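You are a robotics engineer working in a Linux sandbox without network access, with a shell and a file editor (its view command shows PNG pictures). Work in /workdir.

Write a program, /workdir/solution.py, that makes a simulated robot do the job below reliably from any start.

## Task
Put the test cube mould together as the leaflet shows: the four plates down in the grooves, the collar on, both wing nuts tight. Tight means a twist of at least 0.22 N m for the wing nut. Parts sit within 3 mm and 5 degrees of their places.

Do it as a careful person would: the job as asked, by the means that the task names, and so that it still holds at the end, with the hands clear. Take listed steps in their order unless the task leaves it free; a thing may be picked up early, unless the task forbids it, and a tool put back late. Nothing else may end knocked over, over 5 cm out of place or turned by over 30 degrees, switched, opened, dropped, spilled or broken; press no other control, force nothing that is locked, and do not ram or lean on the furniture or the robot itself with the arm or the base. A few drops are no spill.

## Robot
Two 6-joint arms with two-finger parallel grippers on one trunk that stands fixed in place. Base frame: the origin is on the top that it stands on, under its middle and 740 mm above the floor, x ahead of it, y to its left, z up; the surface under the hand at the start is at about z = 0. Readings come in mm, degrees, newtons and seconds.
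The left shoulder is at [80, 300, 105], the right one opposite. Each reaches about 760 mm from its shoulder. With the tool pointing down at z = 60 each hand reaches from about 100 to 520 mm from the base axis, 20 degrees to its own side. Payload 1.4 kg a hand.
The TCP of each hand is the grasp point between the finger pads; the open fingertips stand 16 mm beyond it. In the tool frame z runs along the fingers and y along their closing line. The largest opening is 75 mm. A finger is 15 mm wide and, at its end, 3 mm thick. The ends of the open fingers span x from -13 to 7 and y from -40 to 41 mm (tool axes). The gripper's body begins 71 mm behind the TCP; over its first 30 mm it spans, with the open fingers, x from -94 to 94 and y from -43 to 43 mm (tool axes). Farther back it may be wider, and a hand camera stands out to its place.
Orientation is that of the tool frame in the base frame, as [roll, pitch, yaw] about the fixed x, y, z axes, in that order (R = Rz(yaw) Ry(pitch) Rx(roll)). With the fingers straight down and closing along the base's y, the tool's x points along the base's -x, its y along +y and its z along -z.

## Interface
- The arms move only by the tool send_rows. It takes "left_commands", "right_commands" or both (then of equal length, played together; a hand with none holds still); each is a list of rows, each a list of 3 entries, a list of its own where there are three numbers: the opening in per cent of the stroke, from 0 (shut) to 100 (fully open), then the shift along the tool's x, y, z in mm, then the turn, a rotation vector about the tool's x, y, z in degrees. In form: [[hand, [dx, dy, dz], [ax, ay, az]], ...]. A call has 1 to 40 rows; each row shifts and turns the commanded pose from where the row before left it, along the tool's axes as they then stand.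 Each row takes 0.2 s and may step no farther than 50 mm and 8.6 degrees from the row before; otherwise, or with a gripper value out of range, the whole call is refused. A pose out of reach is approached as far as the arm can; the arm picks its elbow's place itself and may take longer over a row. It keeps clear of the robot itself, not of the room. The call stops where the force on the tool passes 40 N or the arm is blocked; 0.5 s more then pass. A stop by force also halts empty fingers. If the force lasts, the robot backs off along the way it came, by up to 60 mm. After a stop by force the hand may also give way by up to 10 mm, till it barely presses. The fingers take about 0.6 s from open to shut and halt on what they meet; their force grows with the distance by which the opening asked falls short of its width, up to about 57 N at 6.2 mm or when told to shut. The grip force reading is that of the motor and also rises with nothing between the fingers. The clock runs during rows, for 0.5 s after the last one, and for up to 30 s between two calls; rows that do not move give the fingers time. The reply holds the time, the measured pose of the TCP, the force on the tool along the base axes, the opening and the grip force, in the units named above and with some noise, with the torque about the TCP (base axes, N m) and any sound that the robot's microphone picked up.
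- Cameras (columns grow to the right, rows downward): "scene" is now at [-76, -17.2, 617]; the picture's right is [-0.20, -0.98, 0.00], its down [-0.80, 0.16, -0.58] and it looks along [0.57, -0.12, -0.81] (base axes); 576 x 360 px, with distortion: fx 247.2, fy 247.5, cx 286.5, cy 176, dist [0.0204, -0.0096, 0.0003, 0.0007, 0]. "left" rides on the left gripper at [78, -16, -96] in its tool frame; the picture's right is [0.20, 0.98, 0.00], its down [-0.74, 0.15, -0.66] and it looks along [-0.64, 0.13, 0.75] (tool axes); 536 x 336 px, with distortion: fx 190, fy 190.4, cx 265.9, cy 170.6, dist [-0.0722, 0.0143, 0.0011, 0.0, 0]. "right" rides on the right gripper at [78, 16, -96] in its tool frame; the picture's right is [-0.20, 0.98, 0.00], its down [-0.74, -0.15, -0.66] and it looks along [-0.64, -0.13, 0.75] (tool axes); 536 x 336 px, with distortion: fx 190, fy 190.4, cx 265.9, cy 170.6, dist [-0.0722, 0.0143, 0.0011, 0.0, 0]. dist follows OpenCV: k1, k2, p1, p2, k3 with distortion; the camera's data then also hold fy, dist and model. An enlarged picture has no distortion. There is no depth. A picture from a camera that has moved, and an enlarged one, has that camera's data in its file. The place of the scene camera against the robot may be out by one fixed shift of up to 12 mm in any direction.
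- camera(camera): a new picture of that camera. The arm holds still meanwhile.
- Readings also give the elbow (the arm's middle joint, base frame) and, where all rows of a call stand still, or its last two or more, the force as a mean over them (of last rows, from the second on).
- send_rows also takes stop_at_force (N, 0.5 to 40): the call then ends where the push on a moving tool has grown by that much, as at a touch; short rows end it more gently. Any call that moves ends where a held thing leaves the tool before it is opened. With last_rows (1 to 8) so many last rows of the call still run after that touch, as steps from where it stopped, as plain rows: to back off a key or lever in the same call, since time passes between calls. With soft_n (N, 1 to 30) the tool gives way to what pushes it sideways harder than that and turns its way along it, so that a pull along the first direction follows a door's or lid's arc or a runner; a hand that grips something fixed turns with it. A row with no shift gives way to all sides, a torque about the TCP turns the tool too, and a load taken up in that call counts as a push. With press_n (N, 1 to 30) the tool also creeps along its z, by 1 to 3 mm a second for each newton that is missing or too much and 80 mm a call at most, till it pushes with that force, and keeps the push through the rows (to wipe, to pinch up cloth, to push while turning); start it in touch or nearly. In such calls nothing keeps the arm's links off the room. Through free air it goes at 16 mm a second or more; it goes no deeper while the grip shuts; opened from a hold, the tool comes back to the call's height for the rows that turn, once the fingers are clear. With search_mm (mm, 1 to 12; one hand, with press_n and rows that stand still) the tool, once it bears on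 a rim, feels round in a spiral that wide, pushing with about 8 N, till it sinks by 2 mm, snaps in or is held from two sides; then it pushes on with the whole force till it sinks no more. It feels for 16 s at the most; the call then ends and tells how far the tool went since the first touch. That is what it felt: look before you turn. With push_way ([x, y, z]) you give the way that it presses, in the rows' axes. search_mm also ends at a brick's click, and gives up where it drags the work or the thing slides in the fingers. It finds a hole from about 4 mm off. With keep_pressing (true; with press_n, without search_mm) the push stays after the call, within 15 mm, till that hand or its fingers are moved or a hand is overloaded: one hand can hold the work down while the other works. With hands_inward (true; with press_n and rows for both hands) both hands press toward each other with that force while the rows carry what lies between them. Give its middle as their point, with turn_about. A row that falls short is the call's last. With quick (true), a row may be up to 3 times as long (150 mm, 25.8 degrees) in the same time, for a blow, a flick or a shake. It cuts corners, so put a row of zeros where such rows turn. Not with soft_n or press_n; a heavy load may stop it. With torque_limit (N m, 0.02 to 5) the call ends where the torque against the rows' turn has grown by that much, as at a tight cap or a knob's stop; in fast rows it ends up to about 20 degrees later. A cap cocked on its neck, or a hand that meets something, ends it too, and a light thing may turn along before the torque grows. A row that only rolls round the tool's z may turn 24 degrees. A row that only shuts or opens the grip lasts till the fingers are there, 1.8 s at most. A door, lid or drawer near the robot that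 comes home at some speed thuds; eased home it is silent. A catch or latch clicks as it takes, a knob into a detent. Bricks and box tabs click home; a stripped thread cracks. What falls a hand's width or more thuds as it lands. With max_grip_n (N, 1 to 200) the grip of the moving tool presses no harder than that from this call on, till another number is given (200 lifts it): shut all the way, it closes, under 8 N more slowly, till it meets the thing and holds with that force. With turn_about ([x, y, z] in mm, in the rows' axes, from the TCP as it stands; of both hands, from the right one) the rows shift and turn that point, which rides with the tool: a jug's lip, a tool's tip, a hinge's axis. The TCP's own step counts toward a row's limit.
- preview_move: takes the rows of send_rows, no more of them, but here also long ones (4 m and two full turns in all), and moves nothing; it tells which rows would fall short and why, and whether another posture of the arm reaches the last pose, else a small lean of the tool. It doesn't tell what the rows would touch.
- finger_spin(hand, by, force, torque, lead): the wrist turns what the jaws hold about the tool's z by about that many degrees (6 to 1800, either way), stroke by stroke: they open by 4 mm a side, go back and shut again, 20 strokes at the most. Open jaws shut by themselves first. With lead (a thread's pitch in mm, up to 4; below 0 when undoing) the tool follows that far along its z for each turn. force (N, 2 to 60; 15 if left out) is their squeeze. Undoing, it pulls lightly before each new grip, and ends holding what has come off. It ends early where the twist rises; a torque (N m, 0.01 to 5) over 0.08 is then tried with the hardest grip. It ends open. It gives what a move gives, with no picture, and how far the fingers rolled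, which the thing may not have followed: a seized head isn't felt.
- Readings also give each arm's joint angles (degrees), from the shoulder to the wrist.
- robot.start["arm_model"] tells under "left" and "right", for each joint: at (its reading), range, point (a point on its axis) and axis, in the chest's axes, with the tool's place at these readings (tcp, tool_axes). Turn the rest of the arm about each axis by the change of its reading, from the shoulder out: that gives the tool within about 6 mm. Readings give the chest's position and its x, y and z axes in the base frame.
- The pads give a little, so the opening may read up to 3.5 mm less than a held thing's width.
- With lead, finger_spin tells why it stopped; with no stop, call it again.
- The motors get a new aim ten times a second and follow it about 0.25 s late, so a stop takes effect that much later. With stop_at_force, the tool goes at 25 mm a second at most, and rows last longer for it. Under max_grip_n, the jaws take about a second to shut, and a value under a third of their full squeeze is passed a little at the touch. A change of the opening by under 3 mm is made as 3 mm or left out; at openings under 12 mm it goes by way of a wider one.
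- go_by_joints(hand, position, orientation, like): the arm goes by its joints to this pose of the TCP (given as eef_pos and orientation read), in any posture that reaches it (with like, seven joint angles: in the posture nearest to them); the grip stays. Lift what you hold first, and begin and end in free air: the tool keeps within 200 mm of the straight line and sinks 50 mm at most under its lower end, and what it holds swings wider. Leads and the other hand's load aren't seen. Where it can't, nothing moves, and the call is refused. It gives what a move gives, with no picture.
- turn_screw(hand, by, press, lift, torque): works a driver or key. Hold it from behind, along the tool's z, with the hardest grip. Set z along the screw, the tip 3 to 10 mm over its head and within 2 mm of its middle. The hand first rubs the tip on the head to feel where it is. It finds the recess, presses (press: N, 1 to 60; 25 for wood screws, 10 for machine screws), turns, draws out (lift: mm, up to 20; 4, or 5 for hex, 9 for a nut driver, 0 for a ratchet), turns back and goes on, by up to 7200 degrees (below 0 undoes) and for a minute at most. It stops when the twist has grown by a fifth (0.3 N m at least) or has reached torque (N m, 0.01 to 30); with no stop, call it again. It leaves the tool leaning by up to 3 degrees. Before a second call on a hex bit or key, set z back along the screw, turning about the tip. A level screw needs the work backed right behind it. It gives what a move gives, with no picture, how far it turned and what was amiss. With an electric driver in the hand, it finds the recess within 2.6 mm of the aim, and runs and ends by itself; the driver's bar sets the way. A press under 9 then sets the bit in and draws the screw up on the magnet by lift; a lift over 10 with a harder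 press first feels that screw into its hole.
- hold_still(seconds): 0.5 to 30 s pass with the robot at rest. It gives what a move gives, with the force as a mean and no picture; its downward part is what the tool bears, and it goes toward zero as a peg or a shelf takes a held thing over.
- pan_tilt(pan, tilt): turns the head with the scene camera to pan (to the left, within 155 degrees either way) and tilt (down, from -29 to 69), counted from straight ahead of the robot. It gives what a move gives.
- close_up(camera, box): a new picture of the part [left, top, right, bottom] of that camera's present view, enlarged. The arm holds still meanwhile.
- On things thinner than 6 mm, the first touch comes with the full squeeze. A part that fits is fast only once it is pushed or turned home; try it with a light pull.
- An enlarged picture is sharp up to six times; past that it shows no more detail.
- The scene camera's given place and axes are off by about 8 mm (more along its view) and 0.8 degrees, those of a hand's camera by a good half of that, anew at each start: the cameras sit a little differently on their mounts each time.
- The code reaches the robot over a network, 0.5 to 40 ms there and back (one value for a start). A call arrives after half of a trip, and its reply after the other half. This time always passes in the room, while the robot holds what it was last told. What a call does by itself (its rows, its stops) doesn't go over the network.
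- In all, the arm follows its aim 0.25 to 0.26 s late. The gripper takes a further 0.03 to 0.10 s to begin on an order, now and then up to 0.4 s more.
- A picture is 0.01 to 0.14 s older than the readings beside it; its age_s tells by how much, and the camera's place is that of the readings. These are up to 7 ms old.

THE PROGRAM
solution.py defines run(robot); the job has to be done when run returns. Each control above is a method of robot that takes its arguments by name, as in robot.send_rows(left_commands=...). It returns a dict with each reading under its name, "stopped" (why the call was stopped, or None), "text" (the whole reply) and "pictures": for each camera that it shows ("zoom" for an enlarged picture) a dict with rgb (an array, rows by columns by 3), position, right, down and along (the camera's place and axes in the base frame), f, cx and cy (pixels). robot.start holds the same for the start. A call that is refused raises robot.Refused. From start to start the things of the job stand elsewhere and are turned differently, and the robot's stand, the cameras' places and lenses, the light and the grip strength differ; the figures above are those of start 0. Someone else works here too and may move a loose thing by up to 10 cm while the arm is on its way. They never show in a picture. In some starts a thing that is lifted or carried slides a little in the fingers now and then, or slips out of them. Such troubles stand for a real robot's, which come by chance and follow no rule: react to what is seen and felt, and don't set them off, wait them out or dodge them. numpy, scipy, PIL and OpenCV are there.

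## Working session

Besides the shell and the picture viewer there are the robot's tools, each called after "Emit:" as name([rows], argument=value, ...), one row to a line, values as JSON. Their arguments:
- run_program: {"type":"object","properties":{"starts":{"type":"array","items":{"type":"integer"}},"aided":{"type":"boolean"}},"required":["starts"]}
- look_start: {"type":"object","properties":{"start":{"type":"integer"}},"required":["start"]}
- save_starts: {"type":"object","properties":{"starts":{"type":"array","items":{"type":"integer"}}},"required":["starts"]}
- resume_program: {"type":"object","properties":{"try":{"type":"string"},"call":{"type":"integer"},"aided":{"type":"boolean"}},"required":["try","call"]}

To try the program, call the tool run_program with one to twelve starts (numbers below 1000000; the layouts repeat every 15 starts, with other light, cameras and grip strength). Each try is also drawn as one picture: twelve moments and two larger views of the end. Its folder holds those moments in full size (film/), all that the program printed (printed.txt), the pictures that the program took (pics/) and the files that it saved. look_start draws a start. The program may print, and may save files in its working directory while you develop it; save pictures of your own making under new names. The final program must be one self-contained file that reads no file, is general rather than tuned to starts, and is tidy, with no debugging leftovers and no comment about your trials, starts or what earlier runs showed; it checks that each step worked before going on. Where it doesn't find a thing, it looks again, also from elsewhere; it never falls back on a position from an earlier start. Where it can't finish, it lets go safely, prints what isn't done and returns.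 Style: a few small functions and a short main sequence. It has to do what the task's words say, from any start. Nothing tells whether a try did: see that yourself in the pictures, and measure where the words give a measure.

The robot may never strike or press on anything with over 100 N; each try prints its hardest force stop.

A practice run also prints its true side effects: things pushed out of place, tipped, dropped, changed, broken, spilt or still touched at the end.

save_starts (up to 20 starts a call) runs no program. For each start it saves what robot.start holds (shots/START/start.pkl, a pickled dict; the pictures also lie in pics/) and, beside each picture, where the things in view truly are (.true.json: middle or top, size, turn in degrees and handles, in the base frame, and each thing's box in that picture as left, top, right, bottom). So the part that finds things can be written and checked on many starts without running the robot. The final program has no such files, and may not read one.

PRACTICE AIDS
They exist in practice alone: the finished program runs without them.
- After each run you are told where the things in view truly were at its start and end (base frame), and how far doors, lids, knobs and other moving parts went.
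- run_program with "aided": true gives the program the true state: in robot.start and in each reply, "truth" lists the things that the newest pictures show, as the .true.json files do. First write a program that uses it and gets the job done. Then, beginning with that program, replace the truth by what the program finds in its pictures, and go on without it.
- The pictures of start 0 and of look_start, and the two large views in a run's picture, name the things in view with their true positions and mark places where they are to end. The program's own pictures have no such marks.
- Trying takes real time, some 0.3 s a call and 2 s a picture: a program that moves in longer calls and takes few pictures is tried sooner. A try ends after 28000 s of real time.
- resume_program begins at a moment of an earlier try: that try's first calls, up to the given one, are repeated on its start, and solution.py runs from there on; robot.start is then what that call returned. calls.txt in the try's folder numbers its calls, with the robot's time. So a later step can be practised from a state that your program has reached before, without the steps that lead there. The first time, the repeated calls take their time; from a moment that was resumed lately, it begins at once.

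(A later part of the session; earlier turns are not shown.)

```bash
cd /workdir && cat src/p1*.py src/p2*.py
```

```text
"""Puts the test cube mould together: sides, cross plates, collar, wing nuts.

The hand cameras find every part by fitting its known shape to the edges in close-ups. Each
sighting also refines the arms' calibration. Lengths are in mm, angles in degrees, and poses
are 4 x 4 matrices in the base frame unless their name says otherwise.
"""
from functools import cached_property, lru_cache

import cv2
import numpy as np
from scipy.sparse.csgraph import dijkstra
from scipy.spatial import Delaunay
from scipy.spatial.transform import Rotation


class Trouble(Exception):
    """A step did not work out."""


# ---------------------------------------------------------------- geometry

def pose(position=(0, 0, 0), rotation=np.eye(3)):
    T = np.eye(4)
    T[:3, :3], T[:3, 3] = rotation, position
    return T


def shift(x=0, y=0, z=0):
    return pose((x, y, z))


def turn(x=0, y=0, z=0):
    """The pose turned by a rotation vector."""
    return pose(rotation=cv2.Rodrigues(np.radians([x, y, z], dtype=float))[0])


def rotvec(T):
    return np.degrees(Rotation.from_matrix(T[:3, :3]).as_rotvec())


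def apply(T, points):
    return np.asarray(points, float) @ np.swapaxes(T[..., :3, :3], -1, -2) + (T[..., None, :3, 3] if T.ndim > 2 else T[:3, 3])


def nudge(T, step, about):
    """T shifted by step[:3] and turned by step[3:] about a point."""
    return pose(about + step[:3]) @ turn(*step[3:]) @ pose(-about) @ T


def difference(A, B, about):
    """The step with which nudge takes B to A."""
    D = A @ inv(B)
    return np.r_[apply(D, about) - about, rotvec(D)]


def unit(v):
    return v / (norm(v, axis=-1, keepdims=True) + 1e-12)


inv, norm = np.linalg.inv, np.linalg.norm


# ---------------------------------------------------------------- kinematics

MIRROR = {'left': 1, 'right': -1}
LOW = np.array([-148., -88, 2, -88, 2, -118])
HIGH = np.array([173., 118, 175, 88, 178, 118])
JOINT_AXIS = (2, 1, 1, 1, 0, 2)
JOINT_ZERO = np.array([0, 0, 90, 90, 90, 0])
JOINT_PLACE = ((0, 0, 0), (20, 0, 0), (0, 0, 264), (245, 0, 60), (0, 0, -73.9), (0, 0, 0))
TOOL = shift(-44, 0, -166.35) @ turn(y=180)


def joint_signs(hand):
    s = MIRROR[hand]
    return np.array([-s, 1, 1, 1, s, s])


def links(hand, q):
    """The frames of the six links and of the tool, for one posture or many."""
    angles = np.radians((q - JOINT_ZERO) * joint_signs(hand))
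    frames = [shift(60, 300 * MIRROR[hand], 105)]
    for j, axis in enumerate(JOINT_AXIS):
        T = np.tile(pose(JOINT_PLACE[j]), q.shape[:-1] + (1, 1))
        a, b = (axis + 1) % 3, (axis + 2) % 3
        T[..., a, a] = T[..., b, b] = np.cos(angles[..., j])
        T[..., b, a], T[..., a, b] = np.sin(angles[..., j]), -np.sin(angles[..., j])
        frames.append(frames[-1] @ T)
    return frames[1:] + [frames[-1] @ TOOL]


def forward(hand, q):
    return links(hand, q)[-1]


def inverse(hand, T):
    """The posture for one tool pose or many; NaN where it is too far off."""
    W = shift(-60, -300 * MIRROR[hand], -105) @ T @ inv(TOOL)
    swing = np.arctan2(W[..., 1, 3], W[..., 0, 3])
    c, s = np.cos(swing)[..., None], np.sin(swing)[..., None]
    ahead, across = c * W[..., 0, :] + s * W[..., 1, :], c * W[..., 1, :] - s * W[..., 0, :]
    pitch = np.arctan2(ahead[..., 2], W[..., 2, 2])
    r, z = ahead[..., 3] - 20 + 73.9 * np.sin(pitch), W[..., 2, 3] + 73.9 * np.cos(pitch)
    upper, fore = 264, np.hypot(245, 60)
    with np.errstate(invalid='ignore'):
        bend = np.arccos((r**2 + z**2 - upper**2 - fore**2) / (2 * upper * fore))
    shoulder = np.arctan2(r, z) - np.arctan2(fore * np.sin(bend), upper + fore * np.cos(bend))
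    elbow = bend - np.arctan2(245, 60)
    roll, spin = -np.arcsin(np.clip(across[..., 2], -1, 1)), np.arctan2(across[..., 0], across[..., 1])
    angles = np.stack([swing, shoulder, elbow, pitch - shoulder - elbow, roll, spin], -1)
    return np.degrees(angles) * joint_signs(hand) + JOINT_ZERO


# ---------------------------------------------------------------- shapes

def arc(x, y, r, start=0, end=345, count=24):
    a = np.radians(np.linspace(start, end, count))
    return np.c_[x + r * np.cos(a), y + r * np.sin(a)]


def level(outline, z):
    return np.c_[outline, np.full(len(outline), float(z))]


def prism(outline, bottom, top, top_outline=None):
    return np.array([level(outline, bottom), level(outline if top_outline is None else top_outline, top)])


def rectangle(x0, x1, y0, y1):
    return np.array([(x0, y0), (x1, y0), (x1, y1), (x0, y1)], float)


def block(x0, x1, y0, y1, z0, z1):
    return prism(rectangle(x0, x1, y0, y1), z0, z1)


def both(solids, axis=0):
    """The solids and their mirror images."""
    return solids + [s * np.where(np.arange(3) == axis, -1, 1) for s in solids]


class Shape:
    """A union of convex prisms, with points spread along its edges and along the rims of its holes."""

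    def __init__(self, solids, rims=(), spacing=2.):
        self.solids, self.rims = list(solids), list(rims)
        planes, edges = [], []
        for lo, hi in solids:
            lo2, hi2, middle = np.roll(lo, -1, 0), np.roll(hi, -1, 0), (lo + hi).mean(0) / 2
            at = np.r_[(lo + lo2 + hi + hi2) / 4, [lo.mean(0), hi.mean(0)]]
            n = unit(np.r_[np.cross(hi2 - lo, hi - lo2), [np.cross(lo, lo2).sum(0), np.cross(hi, hi2).sum(0)]])
            n *= np.sign(((at - middle) * n).sum(1))[:, None]
            planes.append(np.c_[n, -(n * at).sum(1)])
            walls = n[:-2]
            edges += [(lo, lo2, walls, n[-2]), (hi, hi2, walls, n[-1]), (lo, hi, walls, np.roll(walls, 1, 0))]
        for rim in rims:
            up = unit(np.cross(rim, np.roll(rim, -1, 0)).sum(0))
            edges.append((rim, np.roll(rim, -1, 0), up, up))
        self.first = np.cumsum([0] + [len(p) for p in planes[:-1]])
        self.planes = np.concatenate(planes).astype(np.float32)
        a, b, n1, n2 = np.concatenate([np.broadcast_arrays(*e) for e in edges], 1)
        counts = np.ceil(norm(b - a, axis=1) / spacing).astype(int)
        a, b, n1, n2 = (np.repeat(v, counts, 0) for v in (a, b, n1, n2))
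        P = a + (b - a) * np.concatenate([(np.arange(c) + .5) / c for c in counts])[:, None]
        sharp = ((n1 * n2).sum(1) < .75) | (n1 == n2).all(1)
        flush = self.contains(P + .2 * (n1 - n2)) != self.contains(P + .2 * (n2 - n1))
        real = ~(sharp & flush) & ~self.contains(P + .2 * (n1 + n2))
        self.points, self.tangents = P[real], ((b - a) / np.repeat(counts, counts)[:, None])[real]
        self.normals, self.sharp = np.array([n1[real], n2[real]]), sharp[real]
        self.edge = np.repeat(np.arange(len(counts)), counts)[real]
        self.corners = np.concatenate([s.reshape(-1, 3) for s in solids])
        self.middle = (self.corners.min(0) + self.corners.max(0)) / 2

    def heights(self, points):
        return np.float32(points) @ self.planes[:, :3].T + self.planes[:, 3]

    def contains(self, points):
        return (np.maximum.reduceat(self.heights(points), self.first, 1) < 0).any(1)

    def hides(self, points, eye, margin=-.05):
        """Which of the points the shape, grown by margin, hides from the eye (all in its own frame)."""
        near, far = self.heights(points) - margin, self.heights(eye) - margin
        cross = near / (near - far + 1e-9)
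        enter, leave = np.where(near > 0, np.where(far > 0, 2, cross), 0), np.where(far > 0, cross, 1)
        return (np.maximum.reduceat(enter, self.first, 1) < np.minimum.reduceat(leave, self.first, 1)).any(1)

    def visible(self, eye):
        """The indices of the edge points that show from the eye."""
        a, b = ((eye - self.points) * self.normals).sum(2) > 0
        k = np.flatnonzero((self.sharp & (a | b)) | (a != b))
        return k[~self.hides(self.points[k], eye)]


def joined(placed):
    """One shape out of (shape, pose) pairs."""
    return Shape([apply(T, s) for shape, T in placed for s in shape.solids],
                 [apply(T, r) for shape, T in placed for r in shape.rims])


FLOOR, WALL_TOP, COLLAR_TOP, STUD_TOP, PIN_TOP = 8, 58, 78, 87, 25
STUD_X, PIN_X, PIN_Y, GROOVES = 120, 103, 29.5, (-84, -28, 28, 84)


def base_shape():
    corners = ((1, 1), (-1, 1), (-1, -1), (1, -1))
    outline = np.concatenate([arc(129 * a, 47.2 * b, 8.6, 90 * k, 90 * k + 90, 5) for k, (a, b) in enumerate(corners)])
    pins = both([prism(arc(PIN_X, PIN_Y, 2.9), FLOOR, PIN_TOP - .4, arc(PIN_X, PIN_Y, 1.8))], 1)
    return Shape([prism(outline, 1.8, FLOOR)] + both(pins + [prism(arc(STUD_X, 0, 3.8), FLOOR, STUD_TOP)]))


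def side_shape():
    """Stands along x with its grooves toward +y."""
    ends = [-94] + [x + d for x in GROOVES for d in (-3.3, 3.3)] + [94]
    lands = [block(a, b, 1.5, 4.5, .4, 49.8) for a, b in zip(ends[::2], ends[1::2])]
    eye = prism(np.r_[[(93.7, -9.5)], arc(PIN_X, 0, 9.5, -90, 90, 9), [(93.7, 9.5)]], .4, 8)
    return Shape([block(-94, 94, -4.5, 1.5, .4, 49.8)] + lands + both([eye]),
                 [level(arc(x, 0, 3.55), 8) for x in (-PIN_X, PIN_X)], 1.5)


def collar_shape():
    ear = prism(np.r_[[(94, -20.3)], arc(STUD_X, 0, 12.9, -68, 68, 9), [(94, 20.3)]], 12.8, 19.7)
    return Shape(both([block(-94, 94, 25, 33.8, .8, 19.7)], 1) + both([block(81.3, 94, -25, 25, .8, 19.7), ear]),
                 [level(arc(x, 0, 4.35), 19.7) for x in (-STUD_X, STUD_X)])


def nut_shape():
    """Stands on its hub with the wings along x."""
    wing = [(6.7, 1.7), (14.1, 4.7), (19.5, 13.5), (19.5, 20.6), (16, 23.7), (10.9, 22.6), (6.7, 11.5)]
    return Shape([prism(arc(0, 0, 8), 0, 10.7, arc(0, 0, 7.5))] + both([prism(wing, -1.3, 1.3)[..., [0, 2, 1]]]),
                 [level(arc(0, 0, 5.2), 10.7), level(arc(0, 0, 5.2), 0)[::-1]], .8)


def finger_solids(opening):
    """Both fingers in the tool frame, in three sections from the tips back."""
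    cuts = [level(rectangle(back, 7.1, opening / 2 + gap, opening / 2 + gap + thick), z) for z, back, gap, thick in
            ((16, -4.5, -.1, 3), (-10.9, -28.8, .75, 6.9), (-35, -50, 2.3, 15.2), (-66, -94, 3, 33))]
    return both([np.array(pair) for pair in zip(cuts, cuts[1:])], 1)


@lru_cache(None)
def hand_shape(opening):
    return Shape(finger_solids(opening) + [block(-94, 6, -50, 50, -100, -62)], spacing=99)


PLATE_SHAPE = Shape([block(-27.4, 27.4, -2.9, 2.9, .1, 49.9)], spacing=1)
RACK_SLOTS = [shift(x, 0, 4) @ turn(z=90) for x in (-66, -22, 22, 66)]
RACK_BODY = Shape([block(-82, 82, -30, 30, 0, 15)], spacing=99)
LEAFLET_SHAPE = Shape([prism([(-96, 0), (-95, 0), (55, 264), (54, 265)], -210, 210)[..., [2, 0, 1]]], spacing=8)
UPPER_ARM = Shape([block(-40, 40, -45, 45, -60, 290)], spacing=99)
FOREARM = Shape([block(-30, 290, -45, 45, -30, 100)], spacing=99)
TRUNK = Shape([prism(arc(0, 0, 55), 0, 70), prism(arc(0, 0, 28), 60, 640, arc(-130, 0, 28))]
              + both([block(20, 100, 195, 405, 0, 5), prism(arc(60, 300, 48), 0, 140)], 1), spacing=99)
```

```bash
cd /workdir && cat src/p3*.py src/p4*.py
```

```text
# ---------------------------------------------------------------- vision

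TRUST = 2.  # how much an edge point of unit weight tells, per square pixel


def doubt(surprise):
    """What a fit's score loses for lying off the guess by so many squared standard deviations."""
    return .03 * np.log1p(surprise / 10)


class View:
    """An undistorted picture, its camera's pose, and the robot's (shape, pose) pairs, the camera's own hand first."""

    def __init__(self, picture, T, own=()):
        self.rgb, self.T, self.own = picture['rgb'], T, list(own)
        self.f, self.centre = picture['f'], np.array([picture['cx'], picture['cy']])
        self.size = np.array(self.rgb.shape[1::-1])
        log = np.log(cv2.GaussianBlur(np.float32(self.rgb), (0, 0), .7) + 15)
        self.tone = log @ np.float32([[.3, 1.2, -.9], [.4, 0, 1.8], [.3, -1.2, -.9]])  # light, warm, green

    def project(self, points):
        X = (points - self.T[:3, 3]) @ self.T[:3, :3]
        return X[..., :2] / np.maximum(X[..., 2:], 1) * self.f + self.centre

    def frames(self, pixels):
        return ((pixels > 3) & (pixels < self.size - 4)).all(-1)

    def sample(self, image, pixels, border=cv2.BORDER_REPLICATE):
        return cv2.remap(image, np.float32(pixels), None, cv2.INTER_LINEAR, borderMode=border)

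    @cached_property
    def edges(self):
        """How clearly each pixel lies on an edge, for eight directions."""
        gx, gy = (cv2.Sobel(self.tone, cv2.CV_32F, *d, scale=.25) for d in ((1, 0), (0, 1)))
        xx, yy, xy = (cv2.GaussianBlur((a * b).sum(2), (0, 0), .7) for a, b in ((gx, gx), (gy, gy), (gx, gy)))
        power, angle = np.hypot(xx - yy, 2 * xy), np.arctan2(2 * xy, xx - yy)
        maps = []
        for way in np.arange(8) * np.pi / 8:
            sides = [cv2.warpAffine(power, np.array([(1, 0, s * np.cos(way)), (0, 1, s * np.sin(way))]), power.shape[::-1]) for s in (-1, 1)]
            maps.append((power >= np.maximum(*sides)) * power / (power + .01) * np.maximum(np.cos(angle - 2 * way), 0)**2)
        return np.float32(maps)

    def edge_maps(self, blur):
        """How near each pixel is to an edge, for eight directions; the border stands for what is out of sight."""
        maps = self.edges.copy()
        for step in range(2 * blur):
            around = cv2.getStructuringElement((cv2.MORPH_CROSS, cv2.MORPH_RECT)[step % 2], (3, 3))
            maps = np.maximum(maps, np.array([cv2.dilate(m, around) for m in maps]) * (1 - .6 / (blur + 1)))
        maps[:, [0, -1]] = maps[:, :, [0, -1]] = .25
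        return maps

    @cached_property
    def blind(self):
        return self.cover(self.own[:1], 14) | self.cover(self.own[1:], 3)

    def cover(self, placed, grow=0):
        """The mask of the pixels that (shape, pose) pairs cover."""
        mask = np.zeros(self.rgb.shape[:2], np.uint8)
        for solid in (apply(T, s.reshape(-1, 3)) for shape, T in placed for s in shape.solids):
            ahead = solid[(solid - self.T[:3, 3]) @ self.T[:3, 2] > 5]
            if len(ahead) > 2:
                cv2.fillConvexPoly(mask, cv2.convexHull(np.int32(self.project(ahead).clip(-9e3, 9e3))), 1)
        return cv2.dilate(mask, np.ones((2 * grow + 1,) * 2, np.uint8)) > 0


def unhidden(points, eye, placed):
    shows = np.ones(len(points), bool)
    for shape, T in placed:
        shows[shows] = ~shape.hides(apply(inv(T), points[shows]), apply(inv(T), eye), .8)
    return shows


def seen_edges(view, shape, T, others):
    """The indices of the shape's edge points that show in the view."""
    k = shape.visible(apply(inv(T), view.T[:3, 3]))
    k = k[view.frames(view.project(apply(T, shape.points[k])))]
    return k[unhidden(apply(T, shape.points[k]), view.T[:3, 3], view.own + others)]


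def edge_pixels(view, shape, T, k):
    """Edge points in space and in the picture, the edges' normals in the picture, and the points' weights.

    The weights keep the long edges of a part from drowning out the short ones.
    """
    points = apply(T, shape.points[k])
    pixels = view.project(points)
    along = view.project(points + shape.tangents[k] @ T[:3, :3].T) - pixels
    lengths = np.minimum(norm(along, axis=1), 6)
    return points, pixels, unit(along)[:, ::-1] * (1, -1), lengths / np.sqrt(np.bincount(shape.edge[k], lengths)[shape.edge[k]] + 8)


def edge_offsets(view, pixels, normals, reach):
    """How far along each normal the likeliest edge of the picture lies, and how clear it is (0 to 1)."""
    steps = np.arange(-int(2 * reach) - 4, int(2 * reach) + 5)
    lines = pixels[:, None] + steps[:, None] * normals[:, None]
    along = normals[:, None, ::-1] * (1, -1)
    profile = np.mean([view.sample(view.tone, lines + a * along) for a in (-3, -1.5, 0, 1.5, 3)], 0)
    slope = norm(profile[:, 2:] - profile[:, :-2], axis=2)
    before, peak, after = slope[:, :-2], slope[:, 1:-1], slope[:, 2:]
    at = steps[2:-2] + np.clip((before - after) / (2 * (before - 2 * peak + after) - 1e-9), -.5, .5)
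    clear = peak**2 / (peak**2 + .12**2) * ((peak >= before) & (peak > after))
    best = np.arange(len(pixels)), (clear * np.sqrt(peak) * np.exp(-.5 * (at / reach)**2)).argmax(1)
    return at[best], clear[best]


class Fit:
    """A shape's pose, moved from a start till its edges lie on those of the view.

    The pose is drawn toward guess, whose covariance is spread (a step as in nudge, about the
    shape's middle). score is the share of the edges that were found, extent how much edge shows.
    """

    def __init__(self, view, shape, others, start, guess, spread, reaches=(3, 2, 1.5, 1.5)):
        self.T, self.guess, self.score, self.extent, self.surprise = start, guess, 0., 0., 0.
        prior, about = inv(spread), apply(guess, shape.middle)
        for i, reach in enumerate(reaches):
            if i % 2 == 0:
                k = seen_edges(view, shape, self.T, others)
            if len(k) < 6:
                return
            drift = difference(self.T, guess, about)
            J, shares, offsets, clear = self.measure(view, shape, k, about + drift[:3], reach)
            step = np.zeros(6)
            for scale in (reach, .6 * reach, .5 * reach):
                weights = TRUST * shares * clear / (1 + ((offsets - J @ step) / scale)**2)**2
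                self.information = J.T @ (J * weights[:, None])
                step = np.linalg.solve(self.information + prior, J.T @ (weights * offsets) - prior @ drift)
            self.T = nudge(self.T, step, about + drift[:3])
        self.drift = drift + step
        self.surprise = self.drift @ prior @ self.drift
        self.score = np.average(clear * np.exp(-.5 * ((offsets - J @ step) / 1.3)**2), weights=shares)
        self.extent = shares.sum()

    def measure(self, view, shape, k, about, reach):
        points, pixels, normals, shares = edge_pixels(view, shape, self.T, k)
        X = (points - view.T[:3, 3]) @ view.T[:3, :3]
        gain = np.c_[normals, -(normals * X[:, :2]).sum(1) / X[:, 2]] * (view.f / X[:, 2:]) @ view.T[:3, :3].T
        return (np.c_[gain, np.radians(np.cross(points - about, gain))], shares, *edge_offsets(view, pixels, normals, reach))


def search(view, shape, others, start, guess, spread):
    """Poses around the start in which the shape lies well on the picture's edges, by differential evolution."""
    chance, about = np.random.default_rng(0), apply(start, shape.middle)
    drift, prior = difference(start, guess, apply(guess, shape.middle)), inv(spread)
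    steps = chance.multivariate_normal(np.zeros(6), spread, 3000) * chance.uniform(.1, 2.8, (3000, 1))
    T = start
    for blur, count in ((6, 300), (3, 200), (1, 100)):
        k = seen_edges(view, shape, T, others)
        if len(k) < 10:
            return []
        _, _, normals, shares = edge_pixels(view, shape, T, k)
        picks = np.searchsorted(np.cumsum(shares), (np.arange(200) + .5) / 200 * shares.sum())
        ways = np.round(np.arctan2(normals[picks, 1], normals[picks, 0]) * 8 / np.pi).astype(int) % 8
        points, maps = apply(start, shape.points[k[picks]]) - about, view.edge_maps(blur)

        def merits(steps):
            turned = points @ Rotation.from_rotvec(-steps[:, 3:], degrees=True).as_matrix()
            pixels = view.project(turned + (about + steps[:, None, :3]))
            u, v = np.clip(pixels + .5, 0, view.size - 1).astype(int).transpose(2, 0, 1)
            return maps[ways, v, u].mean(1) - doubt((((steps + drift) @ prior) * (steps + drift)).sum(1))

        steps = steps[np.argsort(-merits(steps))[:count]]
        scores = merits(steps)
        for _ in range(20):
            a, b = steps[chance.integers(count, size=(2, count))]
            trials = steps + (a - b) * chance.uniform(.3, 1, (count, 1))**2
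            trial_scores = merits(trials)
            steps, scores = np.where((trial_scores > scores)[:, None], trials, steps), np.maximum(scores, trial_scores)
        T = nudge(start, steps[scores.argmax()], about)
    found = []
    for step in steps[np.argsort(-scores)]:
        T = nudge(start, step, about)
        pixels = view.project(apply(T, shape.points[k[picks]]))
        if all(np.abs(pixels - other).max() > 4 for _, other in found):
            found.append((T, pixels))
    return [T for T, _ in found[:5]]


def best_fit(view, shape, others, guesses, spread, hints=()):
    """The best fit of a shape near any of the guesses, or near the hints where there are any."""
    fits = [Fit(view, shape, others, T, guess, spread) for guess in guesses for start in hints or [guess]
            for T in [start] + search(view, shape, others, start, guess, spread)]
    most = max(fit.extent for fit in fits) + 1
    return max(fits, key=lambda fit: (fit.score - .15) * fit.extent / most - doubt(fit.surprise))


def colours(view, wood):
    """How much each pixel looks like each material (0 to 1), judged against the tone of the wood."""
    light, warm, green = np.moveaxis(view.tone - np.float32(wood), 2, 0)

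    def ramp(value, zero, one):
        return np.clip((value - zero) / (one - zero), 0, 1)

    grey = ramp(warm, -.15, -.4) * ramp(green, .4, .25)
    paper = ramp(np.abs(light - .4), .3, .15) * ramp(np.abs(warm + .37), .22, .12) * ramp(np.abs(green), .22, .14)
    painted, brass = ramp(green, .25, .5), ramp(warm, .2, .45) * ramp(light, -.9, -.3)
    return {'metal': grey * ramp(light, -.8, -.4), 'green': painted, 'brass': brass, 'any': np.max([grey, painted, brass], 0),
            'paper': cv2.morphologyEx(paper, cv2.MORPH_CLOSE, np.ones((15, 15)))}


def wood_tone(view):
    """The tone of the bench top, or None where too little of it shows."""
    light, warm, green = np.moveaxis(view.tone, 2, 0)
    woody = (warm > .33) & (warm < .9) & (np.abs(green - .1) < .15) & (light > 4.4)
    return np.median(view.tone[woody], 0) if woody.mean() > .05 else None


def grid(xs, ys, zs):
    return np.stack(np.meshgrid(xs, ys, zs), -1).reshape(-1, 3).astype(float)


class Pattern:
    """How a part in one resting pose shows: points that have its colour, and points around that have not."""

    def __init__(self, colour, inside, outside, cell, rest=np.eye(4)):
        self.colour, self.cell, self.rest = colour, cell, rest
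        self.marks = ((inside, 1 / len(inside)), (outside, -1.6 / len(outside)))
        self.pad = int(norm(outside[:, :2], axis=1).max() / cell) + 2
        span = 180 if np.allclose(inside[:, :2].mean(0), 0, atol=.5) else 360
        self.yaws = np.arange(0, span, np.clip(np.degrees(1.2 / self.pad), 3, 15))

    @classmethod
    def of(cls, colour, shape, z, cell, gap, rest=np.eye(4)):
        """The pattern of the shape's outline from above, taken to lie at height z."""
        half = np.abs(apply(rest, shape.points)[:, :2]).max(0)
        points = grid(*(np.arange(-n, n + 1) * cell for n in (half + gap) // cell + 2), [z])
        below, eye = apply(inv(rest), points - (0, 0, 99)), apply(inv(rest), (0, 0, 1e5))
        solid, near, far = (shape.hides(below, eye, margin) for margin in (0, gap, gap + cell))
        inside, outside = points[solid], points[far & ~near]
        return cls(colour, inside[::len(inside) // 100 + 1], outside[::len(outside) // 100 + 1], cell, rest)

    def spot(self, view, image, centre, reach, least=.3):
        """Where on the bench, within reach of centre, the pattern shows: (score, pose) pairs."""
        count = int(reach / self.cell) + self.pad
        ticks = np.arange(-count, count + 1) * self.cell
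        ground = np.stack(np.meshgrid(ticks + centre[0], ticks + centre[1], [0]), -1)[:, :, 0]
        image = np.float32(np.where(view.blind, 0, image - .15))
        layers = [(points[points[:, 2] == z], view.sample(image * weight, view.project(ground + (0, 0, z)), cv2.BORDER_CONSTANT))
                  for points, weight in self.marks for z in np.unique(points[:, 2])]
        size = len(ticks) - 2 * self.pad
        best, best_yaw = np.full((size, size), -1, np.float32), np.zeros((size, size))
        for yaw in self.yaws:
            score = np.full((size, size), -.1, np.float32)
            for points, layer in layers:
                for u, v in np.round(apply(turn(z=yaw), points)[:, :2] / self.cell).astype(int) + self.pad:
                    score += layer[v:v + size, u:u + size]
            best_yaw[score > best], best = yaw, np.maximum(score, best)
        peaks = np.argwhere((best > least) & (best == cv2.dilate(best, np.ones((13, 13)))))
        return [(best[v, u], pose(ground[v + self.pad, u + self.pad]) @ turn(z=best_yaw[v, u]) @ self.rest) for v, u in peaks]
# ---------------------------------------------------------------- the things on the bench

TOUCH = np.array([1.5, 0, 12])  # the point between the pads that takes hold
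HALF_TURN = turn(z=180)


class Grasp:
    """A hold at a point of a part, with the tool leaning about its closing line; T is the tool in the part's frame."""

    def __init__(self, point, yaw, lean, width, room, cost=0., seats=True):
        self.T = pose(point) @ turn(z=yaw) @ turn(y=180 + lean) @ pose(-TOUCH)
        self.width, self.opening, self.cost, self.seats = width, min(width + room, 75), cost, seats


def grasps(point, yaw, leans, width, room, cost=0., seats=True):
    return [Grasp(point, yaw + flip, lean, width, room, cost + abs(lean) / 30, seats) for flip in (0, 180) for lean in leans]


class Kind:
    """What the parts of one sort have in common.

    count is how many have to be found, depth how far the fingers reach down them, wobble how far from level they may rest.
    """

    def __init__(self, name, count, shape, patterns, holds=(), depth=0, wobble=.2):
        self.name, self.count, self.shape, self.patterns = name, count, shape, patterns
        self.grasps, self.depth, self.wobble = holds, depth, wobble


def slope(xs, zs):
    return grid(xs, [0], zs) @ np.array([(1, 0, 0), (0, 1, 0), (0, 150 / 265, 1)]) - (0, 96, 0)


def make_kinds():
    leans, lying = (0, -13, 13, -26, 26, -39), shift(0, 12, 8) @ turn(x=90)
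    base, side, collar, nut = base_shape(), side_shape(), collar_shape(), nut_shape()
    rack = joined([(PLATE_SHAPE, T) for T in RACK_SLOTS])
    along, across = np.linspace(-90, 90, 25), np.linspace(-24, 24, 7)
    page = (15, 90, 170, 250)
    return (
        Kind('base', 1, base, [Pattern.of('any', base, FLOOR, 6, 8)]),
        Kind('side', 2, side, [Pattern('metal', grid(along, [-1.5, 1.5], [50]), grid(along, [-12, 12], [50]), 3)],
             grasps((0, 0, 30), 0, leans, 9, 22), 25),
        Kind('rack', 1, rack, [Pattern('brass', grid([-66, -22, 22, 66], across, [36, 52]),
                                       np.r_[grid(along, [-50, 50], [44]), grid([-100, 100], across, [44])], 3)]),
        Kind('plate', 0, PLATE_SHAPE, [Pattern('brass', grid(across, [0], [10, 30, 48]), grid([-38, 38], [0], [10, 30, 48]), 3)],
             grasps((0, 0, 38), 0, leans, 6, 18), 17, .6),
        Kind('collar', 1, collar, [Pattern.of('green', collar, 18, 4, 8)],
             grasps((0, 0, 8), 0, leans, 68, 7)
             + [g for y in (-29.5, 29.5) for g in grasps((0, y, 8), 0, leans, 9, 22, 2, False)], 17),
        Kind('nut', 2, nut, [Pattern.of('metal', nut, 8, 2.5, 5, lying), Pattern.of('metal', nut, 12, 2.5, 5)],
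             grasps((0, 0, 17), 90, (0, 25, -25, 50, -64, 70, -77, 90, -90), 39, 18), 14, 3),
        Kind('leaflet', 1, LEAFLET_SHAPE, [Pattern('paper', slope(np.linspace(-195, 195, 14), page),
             np.r_[slope(np.linspace(-195, 195, 10), (-30, 290)), slope((-235, 235), page)], 10)]))


BASE, SIDE, RACK, PLATE, COLLAR, NUT, LEAFLET = KINDS = make_kinds()


class Thing:
    def __init__(self, kind, T=None):
        self.kind, self.shape, self.T = kind, kind.shape, T
        self.sure, self.evidence = True, 0  # whether it is known which way round it stands, and how surely

    @property
    def middle(self):
        return apply(self.T, self.shape.middle)

    def adjust(self, step):
        self.T = nudge(self.T, step, self.middle)


def resting(kind, across, yaw):
    """The uncertainties of the pose of a thing that rests on something."""
    return across, across, .3 + kind.wobble / 4, kind.wobble, kind.wobble, yaw


class Estimate:
    """A Kalman filter over the calibrations of the arms and the poses of the things."""
    UNMODELLED = np.diag(np.square([.25, .25, .4, .12, .12, .06]))

    def __init__(self):
        self.spread, self.slots, self.postures = np.zeros((0, 0)), {}, {}

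    def reset(self, member, sigmas):
        if member not in self.slots:
            self.slots[member] = len(self.spread) + np.arange(len(sigmas))
            self.spread = np.pad(self.spread, (0, len(sigmas)))
        k = self.slots[member]
        self.spread[k] = self.spread[:, k] = 0
        self.spread[k, k] = np.square(sigmas)

    def fade(self, arm):
        """Forgets the arm's local offsets as far as it has moved since it last looked."""
        q, k = arm.posture(), self.slots[arm][12:]
        kept = np.exp(-np.square((q - self.postures.get(arm, q)) / 45).sum())
        self.postures[arm] = q
        arm.calibration[12:] *= kept
        self.spread[k] *= kept
        self.spread[:, k] *= kept
        self.spread[k, k] += (1 - kept**2) * arm.LOCAL**2

    def expect(self, arm, thing):
        """How the pose in which the arm's camera sees the thing depends on the state, and its covariance."""
        H, eye = np.zeros((6, len(self.spread))), arm.eye()
        H[:, self.slots[thing]] = np.eye(6)
        for k, change in zip(self.slots[arm], .01 * np.eye(len(arm.calibration))):
            H[:, k] = difference(eye, arm.eye(change), thing.middle) / .01
        return H, H @ self.spread @ H.T + self.UNMODELLED

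    def absorb(self, arm, thing, fit):
        H, S = self.expect(arm, thing)
        gain = self.spread @ H.T @ inv(S)
        self.spread -= gain @ (S - inv(inv(S) + fit.information)) @ gain.T
        for member, k in self.slots.items():
            member.adjust(gain[k] @ fit.drift)
```

```bash
cd /workdir && cat src/p5*.py src/p6*.py
```

```text
# ---------------------------------------------------------------- one arm

def camera_pose(picture):
    return pose(picture['position'], Rotation.from_matrix(np.c_[picture['right'], picture['down'], picture['along']]).as_matrix())


class Arm:
    """An arm with its gripper and camera. Postures and poses are the true ones, unless they are called read."""
    # The calibration: offsets of the six joints, sag of shoulder and elbow, tilt of the camera,
    # height of the stand, and further offsets of the joints that hold only near the present posture.
    LOCAL = np.array([.15, .15, .2, .25, .25, .25])
    UNCERTAINTY = np.r_[[2.5] * 6, .5, .5, .5, .5, .5, 2, LOCAL]
    FRICTION = np.array([.05, .2, .05, .3, .4, .5])  # how far each joint trails its aim

    def __init__(self, robot, hand):
        self.robot, self.hand, self.calibration = robot, hand, np.zeros(18)
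        self.take(robot.start)
        self.lens = robot.start['pictures'][hand]
        self.mount, self.mount_error = inv(self.read_pose) @ camera_pose(self.lens), np.zeros(3)
        self.aim, self.opening = self.read_pose, 75
        self.bias, self.friction, self.way = np.zeros(6), self.FRICTION.copy(), np.zeros(6)
        self.held = self.grasp = self.hold = None  # the thing in the fingers, how it was taken, and its pose in the tool frame

    def take(self, reply):
        position, orientation, self.width, torque = (
            reply[f'{self.hand}_{name}'] for name in ('eef_pos', 'orientation', 'grip_width', 'ft_torque'))
        self.read_pose = pose(position, Rotation.from_euler('xyz', orientation, degrees=True).as_matrix())
        self.twist, self.stopped = torque[2], reply.get('stopped')

    def adjust(self, step):
        self.calibration += step

    def offsets(self, q, change=0):
        c = self.calibration + change
        upper, fore = np.sin(np.radians([q[..., 1], q[..., 1] + q[..., 2] - 14]))
        return c[:6] + c[12:] + np.multiply.outer(c[6] * (upper + .7 * fore), np.eye(6)[1]) + np.multiply.outer(c[7] * fore, np.eye(6)[2])

    def posture(self, change=0):
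        q = inverse(self.hand, self.read_pose)
        return q + self.offsets(q, change)

    def tool(self, q=None, change=0):
        return shift(z=(self.calibration + change)[11]) @ forward(self.hand, self.posture(change) if q is None else q)

    def eye(self, change=0, q=None):
        tilt = pose(TOUCH) @ turn(*(self.calibration + change)[8:11]) @ pose(-TOUCH)
        return self.tool(q, change) @ tilt @ pose(self.mount_error) @ self.mount

    def solve(self, T):
        return inverse(self.hand, shift(z=-self.calibration[11]) @ T)

    def slack(self, q):
        """How far the postures are from the nearest joint limit or the stretched elbow; negative beyond."""
        read = q - self.offsets(q)
        return np.nan_to_num(np.minimum(np.minimum(read - LOW, HIGH - read).min(-1), (read[..., 2] - 28) / 3), nan=-99)

    def shapes(self):
        frames = links(self.hand, self.posture())
        return [(hand_shape(round(self.width)), frames[6]), (UPPER_ARM, frames[1]), (FOREARM, frames[2])]

    def send(self, aims, rest=2, **options):
        """Sends read poses as rows, then some rows of rest. Tells whether they all ran."""
        rows, last = [], self.aim
        for aim in list(aims) + list(aims[-1:] or [last]) * rest:
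            move = difference(aim, last, last[:3, 3])
            shares = np.linspace(0, 1, int(max(norm(move[:3]) / 48, norm(move[3:]) / 8.4)) + 2)[1:]
            for via in [nudge(last, share * move, last[:3, 3]) for share in shares]:
                step, last = inv(last) @ via, via
                rows.append((via, [self.opening / .75, step[:3, 3].tolist(), rotvec(step).tolist()]))
        for k in range(0, len(rows), 40):
            vias, commands = zip(*rows[k:k + 40])
            self.take(self.robot.send_rows(**{self.hand + '_commands': list(commands)}, **options))
            self.aim = self.read_pose if self.stopped else vias[-1]
            if self.stopped:
                break
        if self.held and self.width < 2:
            raise Trouble(f'the {self.held.kind.name} slipped out of the fingers')
        return not self.stopped

    def get_in_step(self):
        """Makes the commanded pose, which the rows count from, a known one."""
        orientation = Rotation.from_matrix(self.aim[:3, :3]).as_euler('xyz', degrees=True)
        self.take(self.robot.go_by_joints(hand=self.hand, position=self.aim[:3, 3].tolist(), orientation=orientation.tolist()))

    def follow(self, postures, **options):
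        """Goes through the postures, leading each joint by its friction."""
        last, aims = self.posture(), []
        for q in postures:
            moves = np.abs(q - last) > .03 + .25 * self.FRICTION
            self.way, last = np.where(moves, np.sign(q - last), self.way), np.where(moves, q, last)
            aim = q - self.offsets(q) + self.bias + self.way * self.friction
            aims.append(forward(self.hand, np.clip(aim, LOW + .2, HIGH - .2)))
        return self.send(aims, **options)

    def learn_lead(self, start, goal):
        """Takes what a move through free air fell short into the lead of the joints."""
        miss = np.clip(goal - self.posture(), -2, 2)
        self.bias += miss * np.where(np.abs(miss) > .5, .8, .5)
        if np.abs(goal - start).max() < 5:
            self.friction = np.clip(self.friction + .2 * miss.clip(-.4, .4) * self.way, 0, 1)

    def swing(self, corners):
        """Goes by straight joint moves from posture to posture."""
        start, postures = self.posture(), []
        for a, b in zip([start] + corners, corners):
            T = forward(self.hand, np.linspace(a, b, 11))
            count = max(norm(np.diff(T[:, :3, 3], axis=0), axis=1).sum() / 30, np.abs(b - a).sum() / 6)
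            postures += list(np.linspace(a, b, int(count) + 2)[1:]) + [b]
        if not self.follow(postures):
            raise Trouble(f'the {self.hand} arm was stopped on its way')
        self.learn_lead(start, corners[-1])

    def line(self, T, step=6, **options):
        """Moves the tool straight to a pose, by so many mm or degrees a row. Tells whether it got there unstopped."""
        start = self.tool()
        touch = apply(start, TOUCH)
        move = difference(T, start, touch)
        shares = np.linspace(0, 1, int(max(norm(move[:3]), norm(move[3:])) / step) + 2)[1:]
        postures = self.solve(np.array([nudge(start, share * move, touch) for share in shares]))
        if self.slack(postures[-1]) < -1 or np.isnan(postures).any():
            raise Trouble(f'the {self.hand} arm cannot reach that far')
        return self.follow(postures, **options)

    def settle(self, T, within=.6, tries=5):
        """Brings the tool exactly to a pose in free air."""
        for _ in range(tries):
            start = self.posture()
            miss = difference(T, self.tool(), apply(T, TOUCH))
            if norm(miss[:3]) < within and norm(miss[3:]) < within / 2:
                break
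            if not self.line(T, stop_at_force=25) if norm(miss[:3]) > 8 else not self.line(T):
                raise Trouble(f'the {self.hand} hand met something')
            self.learn_lead(start, self.solve(T))

    def grip(self, opening):
        self.opening = opening
        self.send([], 3)

    def picture(self, points=None, margin=0):
        """A picture of the points with a margin in mm around them, or of all that the camera sees."""
        size = np.array(self.lens['rgb'].shape[1::-1])
        box = np.r_[0, 0, size]
        if points is not None:
            X = apply(inv(self.eye()), points)
            rays = X[:, :2] / np.maximum(X[:, 2:], 1)
            squared = np.minimum((rays**2).sum(1, keepdims=True), 3)
            k1, k2 = self.lens['dist'][:2]
            pixels = rays * (1 + k1 * squared + k2 * squared**2) * self.lens['f'] + (self.lens['cx'], self.lens['cy'])
            pixels, per_mm = pixels.clip(0, size), self.lens['f'] / max(X[:, 2].mean(), 50)
            half = (np.ptp(pixels, axis=0) / 2 + margin * per_mm) / size
            half = np.clip(max(*half, per_mm / 6), 1 / 12, .5) * size
            centre = np.clip((pixels.min(0) + pixels.max(0)) / 2, half, size - half)
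            box = np.r_[centre - half, centre + half]
        return self.robot.close_up(camera=self.hand, box=[int(round(b)) for b in box])['pictures']['zoom']

    def view(self, own, points=None, margin=0):
        picture = self.picture(points, margin)
        self.read_pose = camera_pose(picture) @ inv(self.mount)
        return View(picture, self.eye(), own)

    def find_fingers(self):
        """Measures where the camera sits against the open fingers."""
        jaws = Shape([s for k, s in enumerate(finger_solids(self.width)) if k % 3 < 2], spacing=1)
        view = View(self.picture(apply(self.tool(), jaws.corners[jaws.corners[:, 2] > -20]), 8), self.mount)
        fit = best_fit(view, jaws, [], [np.eye(4)], np.diag(np.square([6, 6, 6, .2, .2, .2])))
        if fit.score > .2:
            self.mount_error = -fit.drift[:3]
        return fit.score > .2


# ---------------------------------------------------------------- keeping clear

def box(low, high, T=np.eye(4), radius=0):
    """An obstacle: the pose that leads into its frame, its half sizes, and the radius by which it is rounded."""
    low, high = np.array(low, float), np.array(high, float)
    return np.float32(inv(T @ pose((low + high) / 2))), np.float32((high - low) / 2), radius


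def boxes_of(shape, T):
    return [box(s.min((0, 1)), s.max((0, 1)), T) for s in shape.solids]


def arm_boxes(hand, q):
    frames = links(hand, q)
    return [box((0, 0, 0), (0, 0, 264), frames[1], 50), box((0, 0, 10), (245, 0, 60), frames[2], 45),
            box((0, 0, -74), (45, 0, 0), frames[3], 40), box((-80, -35, -150), (90, 35, -5), frames[6], 25)]


def leaflet_boxes(T):
    """Its sloping front, its inside, and the wall behind it."""
    return [box((-210, 0, 0), (210, 30, 305), T @ shift(y=-96) @ turn(x=-29.5), 8), box((-210, 0, 0), (210, 96, 170), T, 8),
            box((-2000, 100, -100), (2000, 900, 1500), T)]


TRUNK_BOXES = [box((0, 0, 0), (0, 0, 25), radius=55), box((0, 0, 0), (0, 0, 640), turn(y=-10), 32),
               box((-130, -20, 590), (-60, 20, 640), radius=50)] + [box((20, y - 105, 0), (100, y + 105, 6)) for y in (-300, 300)]


def balls(points, radius):
    return np.c_[points, np.full(len(points), radius)]


ARM_BALLS = {1: balls(grid([0], [0], [90, 150, 210, 264]), 50), 2: balls(grid([40, 95, 150, 200, 245], [0], [50]), 45),
             3: balls([(0, 0, -40), (45, 0, -74)], 38)}


@lru_cache(None)
def hand_balls(hand, opening):
    """Balls (x, y, z, radius) in the tool frame that stand for the gripper and its camera."""
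    parts = [balls([(85, -16 * MIRROR[hand], -105)], 31), balls([(45, 0, -130), (0, 0, -135)], 24),
             balls(grid([-44], [0], [-130, -170]), 38), balls(grid([-66, -22], [-22, 22], [-98]), 28)]
    for z, back, out, radius in ((14.5, -5, 1.5, 1.6), (7, -12, 2.4, 2.2), (-2, -20, 3.3, 2.9), (-12, -29, 4.3, 3.6),
                                 (-23, -39, 7, 5.5), (-36, -54, 10, 7.5), (-58, -94, 14, 11)):
        parts.append(balls(grid(np.linspace(back + radius, 7 - radius, 3 + (z < 0)), np.array([-1, 1]) * (opening / 2 + out), [z]), radius))
    return np.concatenate(parts)


def held_balls(shape, hold):
    cells = np.unique(np.round(shape.points / 10), axis=0, return_index=True)[1]
    return balls(apply(hold, shape.points[cells]), 2)


def distance(points, obstacle):
    into, half, radius = obstacle
    beyond = np.abs(points @ into[:3, :3].T + into[:3, 3]) - half
    return np.sqrt(np.square(np.maximum(beyond, 0)).sum(-1)) + np.minimum(beyond.max(-1), 0) - radius


def clearance(hand, q, tool_balls, obstacles, skim=False, enough=30):
    """How far the arm, in each of the postures, keeps from the obstacles, from itself and from the bench.

    With skim, the fingers may come as near to the bench as they like.
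    """
    frames = links(hand, q)
    groups = [(frames[6], tool_balls)] + [(frames[j], b) for j, b in ARM_BALLS.items()]
    points, radii = np.float32(np.concatenate([apply(T, b[:, :3]) for T, b in groups], 1)), np.concatenate([b[:, 3] for _, b in groups])
    count = len(tool_balls)
    gaps = points[..., 2] - radii
    gaps = np.minimum(np.where(skim & (radii < 12) & (gaps > -1), enough, gaps), enough)
    pedestal = box((0, 0, 0), (0, 0, 105), shift(60, 300 * MIRROR[hand]), 52)
    own = np.minimum(distance(points[:, :count], pedestal),
                     distance(apply(inv(frames[1]), points[:, :count]), box((0, 0, 0), (0, 0, 264), radius=50)))
    gaps[:, :count] = np.minimum(gaps[:, :count], own - radii[:count])
    centres = points[:, :count].mean(1, keepdims=True)
    sizes = (norm(points[:, :count] - centres, axis=2) + radii[:count]).max(1)
    for obstacle in obstacles:
        near = distance(centres[:, 0], obstacle) < sizes + enough
        gaps[near, :count] = np.minimum(gaps[near, :count], distance(points[near, :count], obstacle) - radii[:count])
        gaps[:, count:] = np.minimum(gaps[:, count:], distance(points[:, count:], obstacle) - radii[count:])
    return gaps.min(1)


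def raised(arm, T, height):
    """The posture with the tool higher up than T, leaning outward no more than it has to; None if there is none."""
    T = shift(z=height) @ T
    outward = np.arctan2(T[1, 3] - 300 * MIRROR[arm.hand], T[0, 3] - 60)
    leans = [np.r_[0, 0, 0, np.sin(outward) * a, -np.cos(outward) * a, 0] for a in range(0, 70, 3)]
    postures = arm.solve(np.array([nudge(T, lean, T[:3, 3]) for lean in leans]))
    good = np.flatnonzero(arm.slack(postures) > 1.5)
    return postures[good[0]] if len(good) else None


def route(arm, goal, gaps, margin=28):
    """Postures that lead the arm to the goal by straight joint moves; gaps gives the clearance of postures.

    The way keeps the margin, but for its ends, from which it draws away, and for going straight up or down there.
    """
    ends, chance = np.array([arm.posture(), goal]), np.random.default_rng(0)
    lifts = [(q, end) for end in (0, 1) for height in (0, 15, 35, 60, 100, 150, 220)
             for q in [raised(arm, arm.tool(ends[end]), height) if height else ends[end]] if q is not None]
    around, columns = (np.array(column) for column in zip(*lifts))
    tips, at_ends = arm.tool(ends)[:, :3, 3], gaps(ends)
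    last = list(columns).index(1)

    def free(q, rate):
        away = norm(arm.tool(q)[:, None, :3, 3] - tips, axis=2)
        return gaps(q) >= np.minimum((at_ends - 2.5 + rate * away).min(1), margin)

    for count, rate in ((0, .3), (150, .3), (150, .1), (500, .03)):
        a, b = around[chance.integers(len(around), size=(2, count))]
        extra = a + (b - a) * chance.random((count, 1)) + chance.normal(size=(count, 6)) * chance.uniform(3, 40, (count, 1))
        extra = extra[arm.slack(extra) > 1]
        nodes = np.concatenate([around, extra[free(extra, rate)] if len(extra) else extra])
        lengths = norm((nodes[:, None] - nodes) * (7, 7, 6, 4, 3, 2), axis=2) + 40
        checked = set()
        for _ in range(400):
            total, before = dijkstra(lengths, indices=last, return_predecessors=True)
            if total[0] > 1e8:
                break
            path = [0]
            while path[-1] != last:
                path.append(before[path[-1]])
            for i, j in zip(path, path[1:]):
                upright = max(i, j) < len(around) and columns[i] == columns[j]
                if (i, j) not in checked and not free(np.linspace(nodes[i], nodes[j], int(lengths[i, j] / 8)), 0 if upright else rate).all():
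                    lengths[i, j] = lengths[j, i] = 1e9
                    break
                checked.add((i, j))
            else:
                return list(nodes[path[1:]])
    raise Trouble(f'the {arm.hand} arm finds no free way')
```

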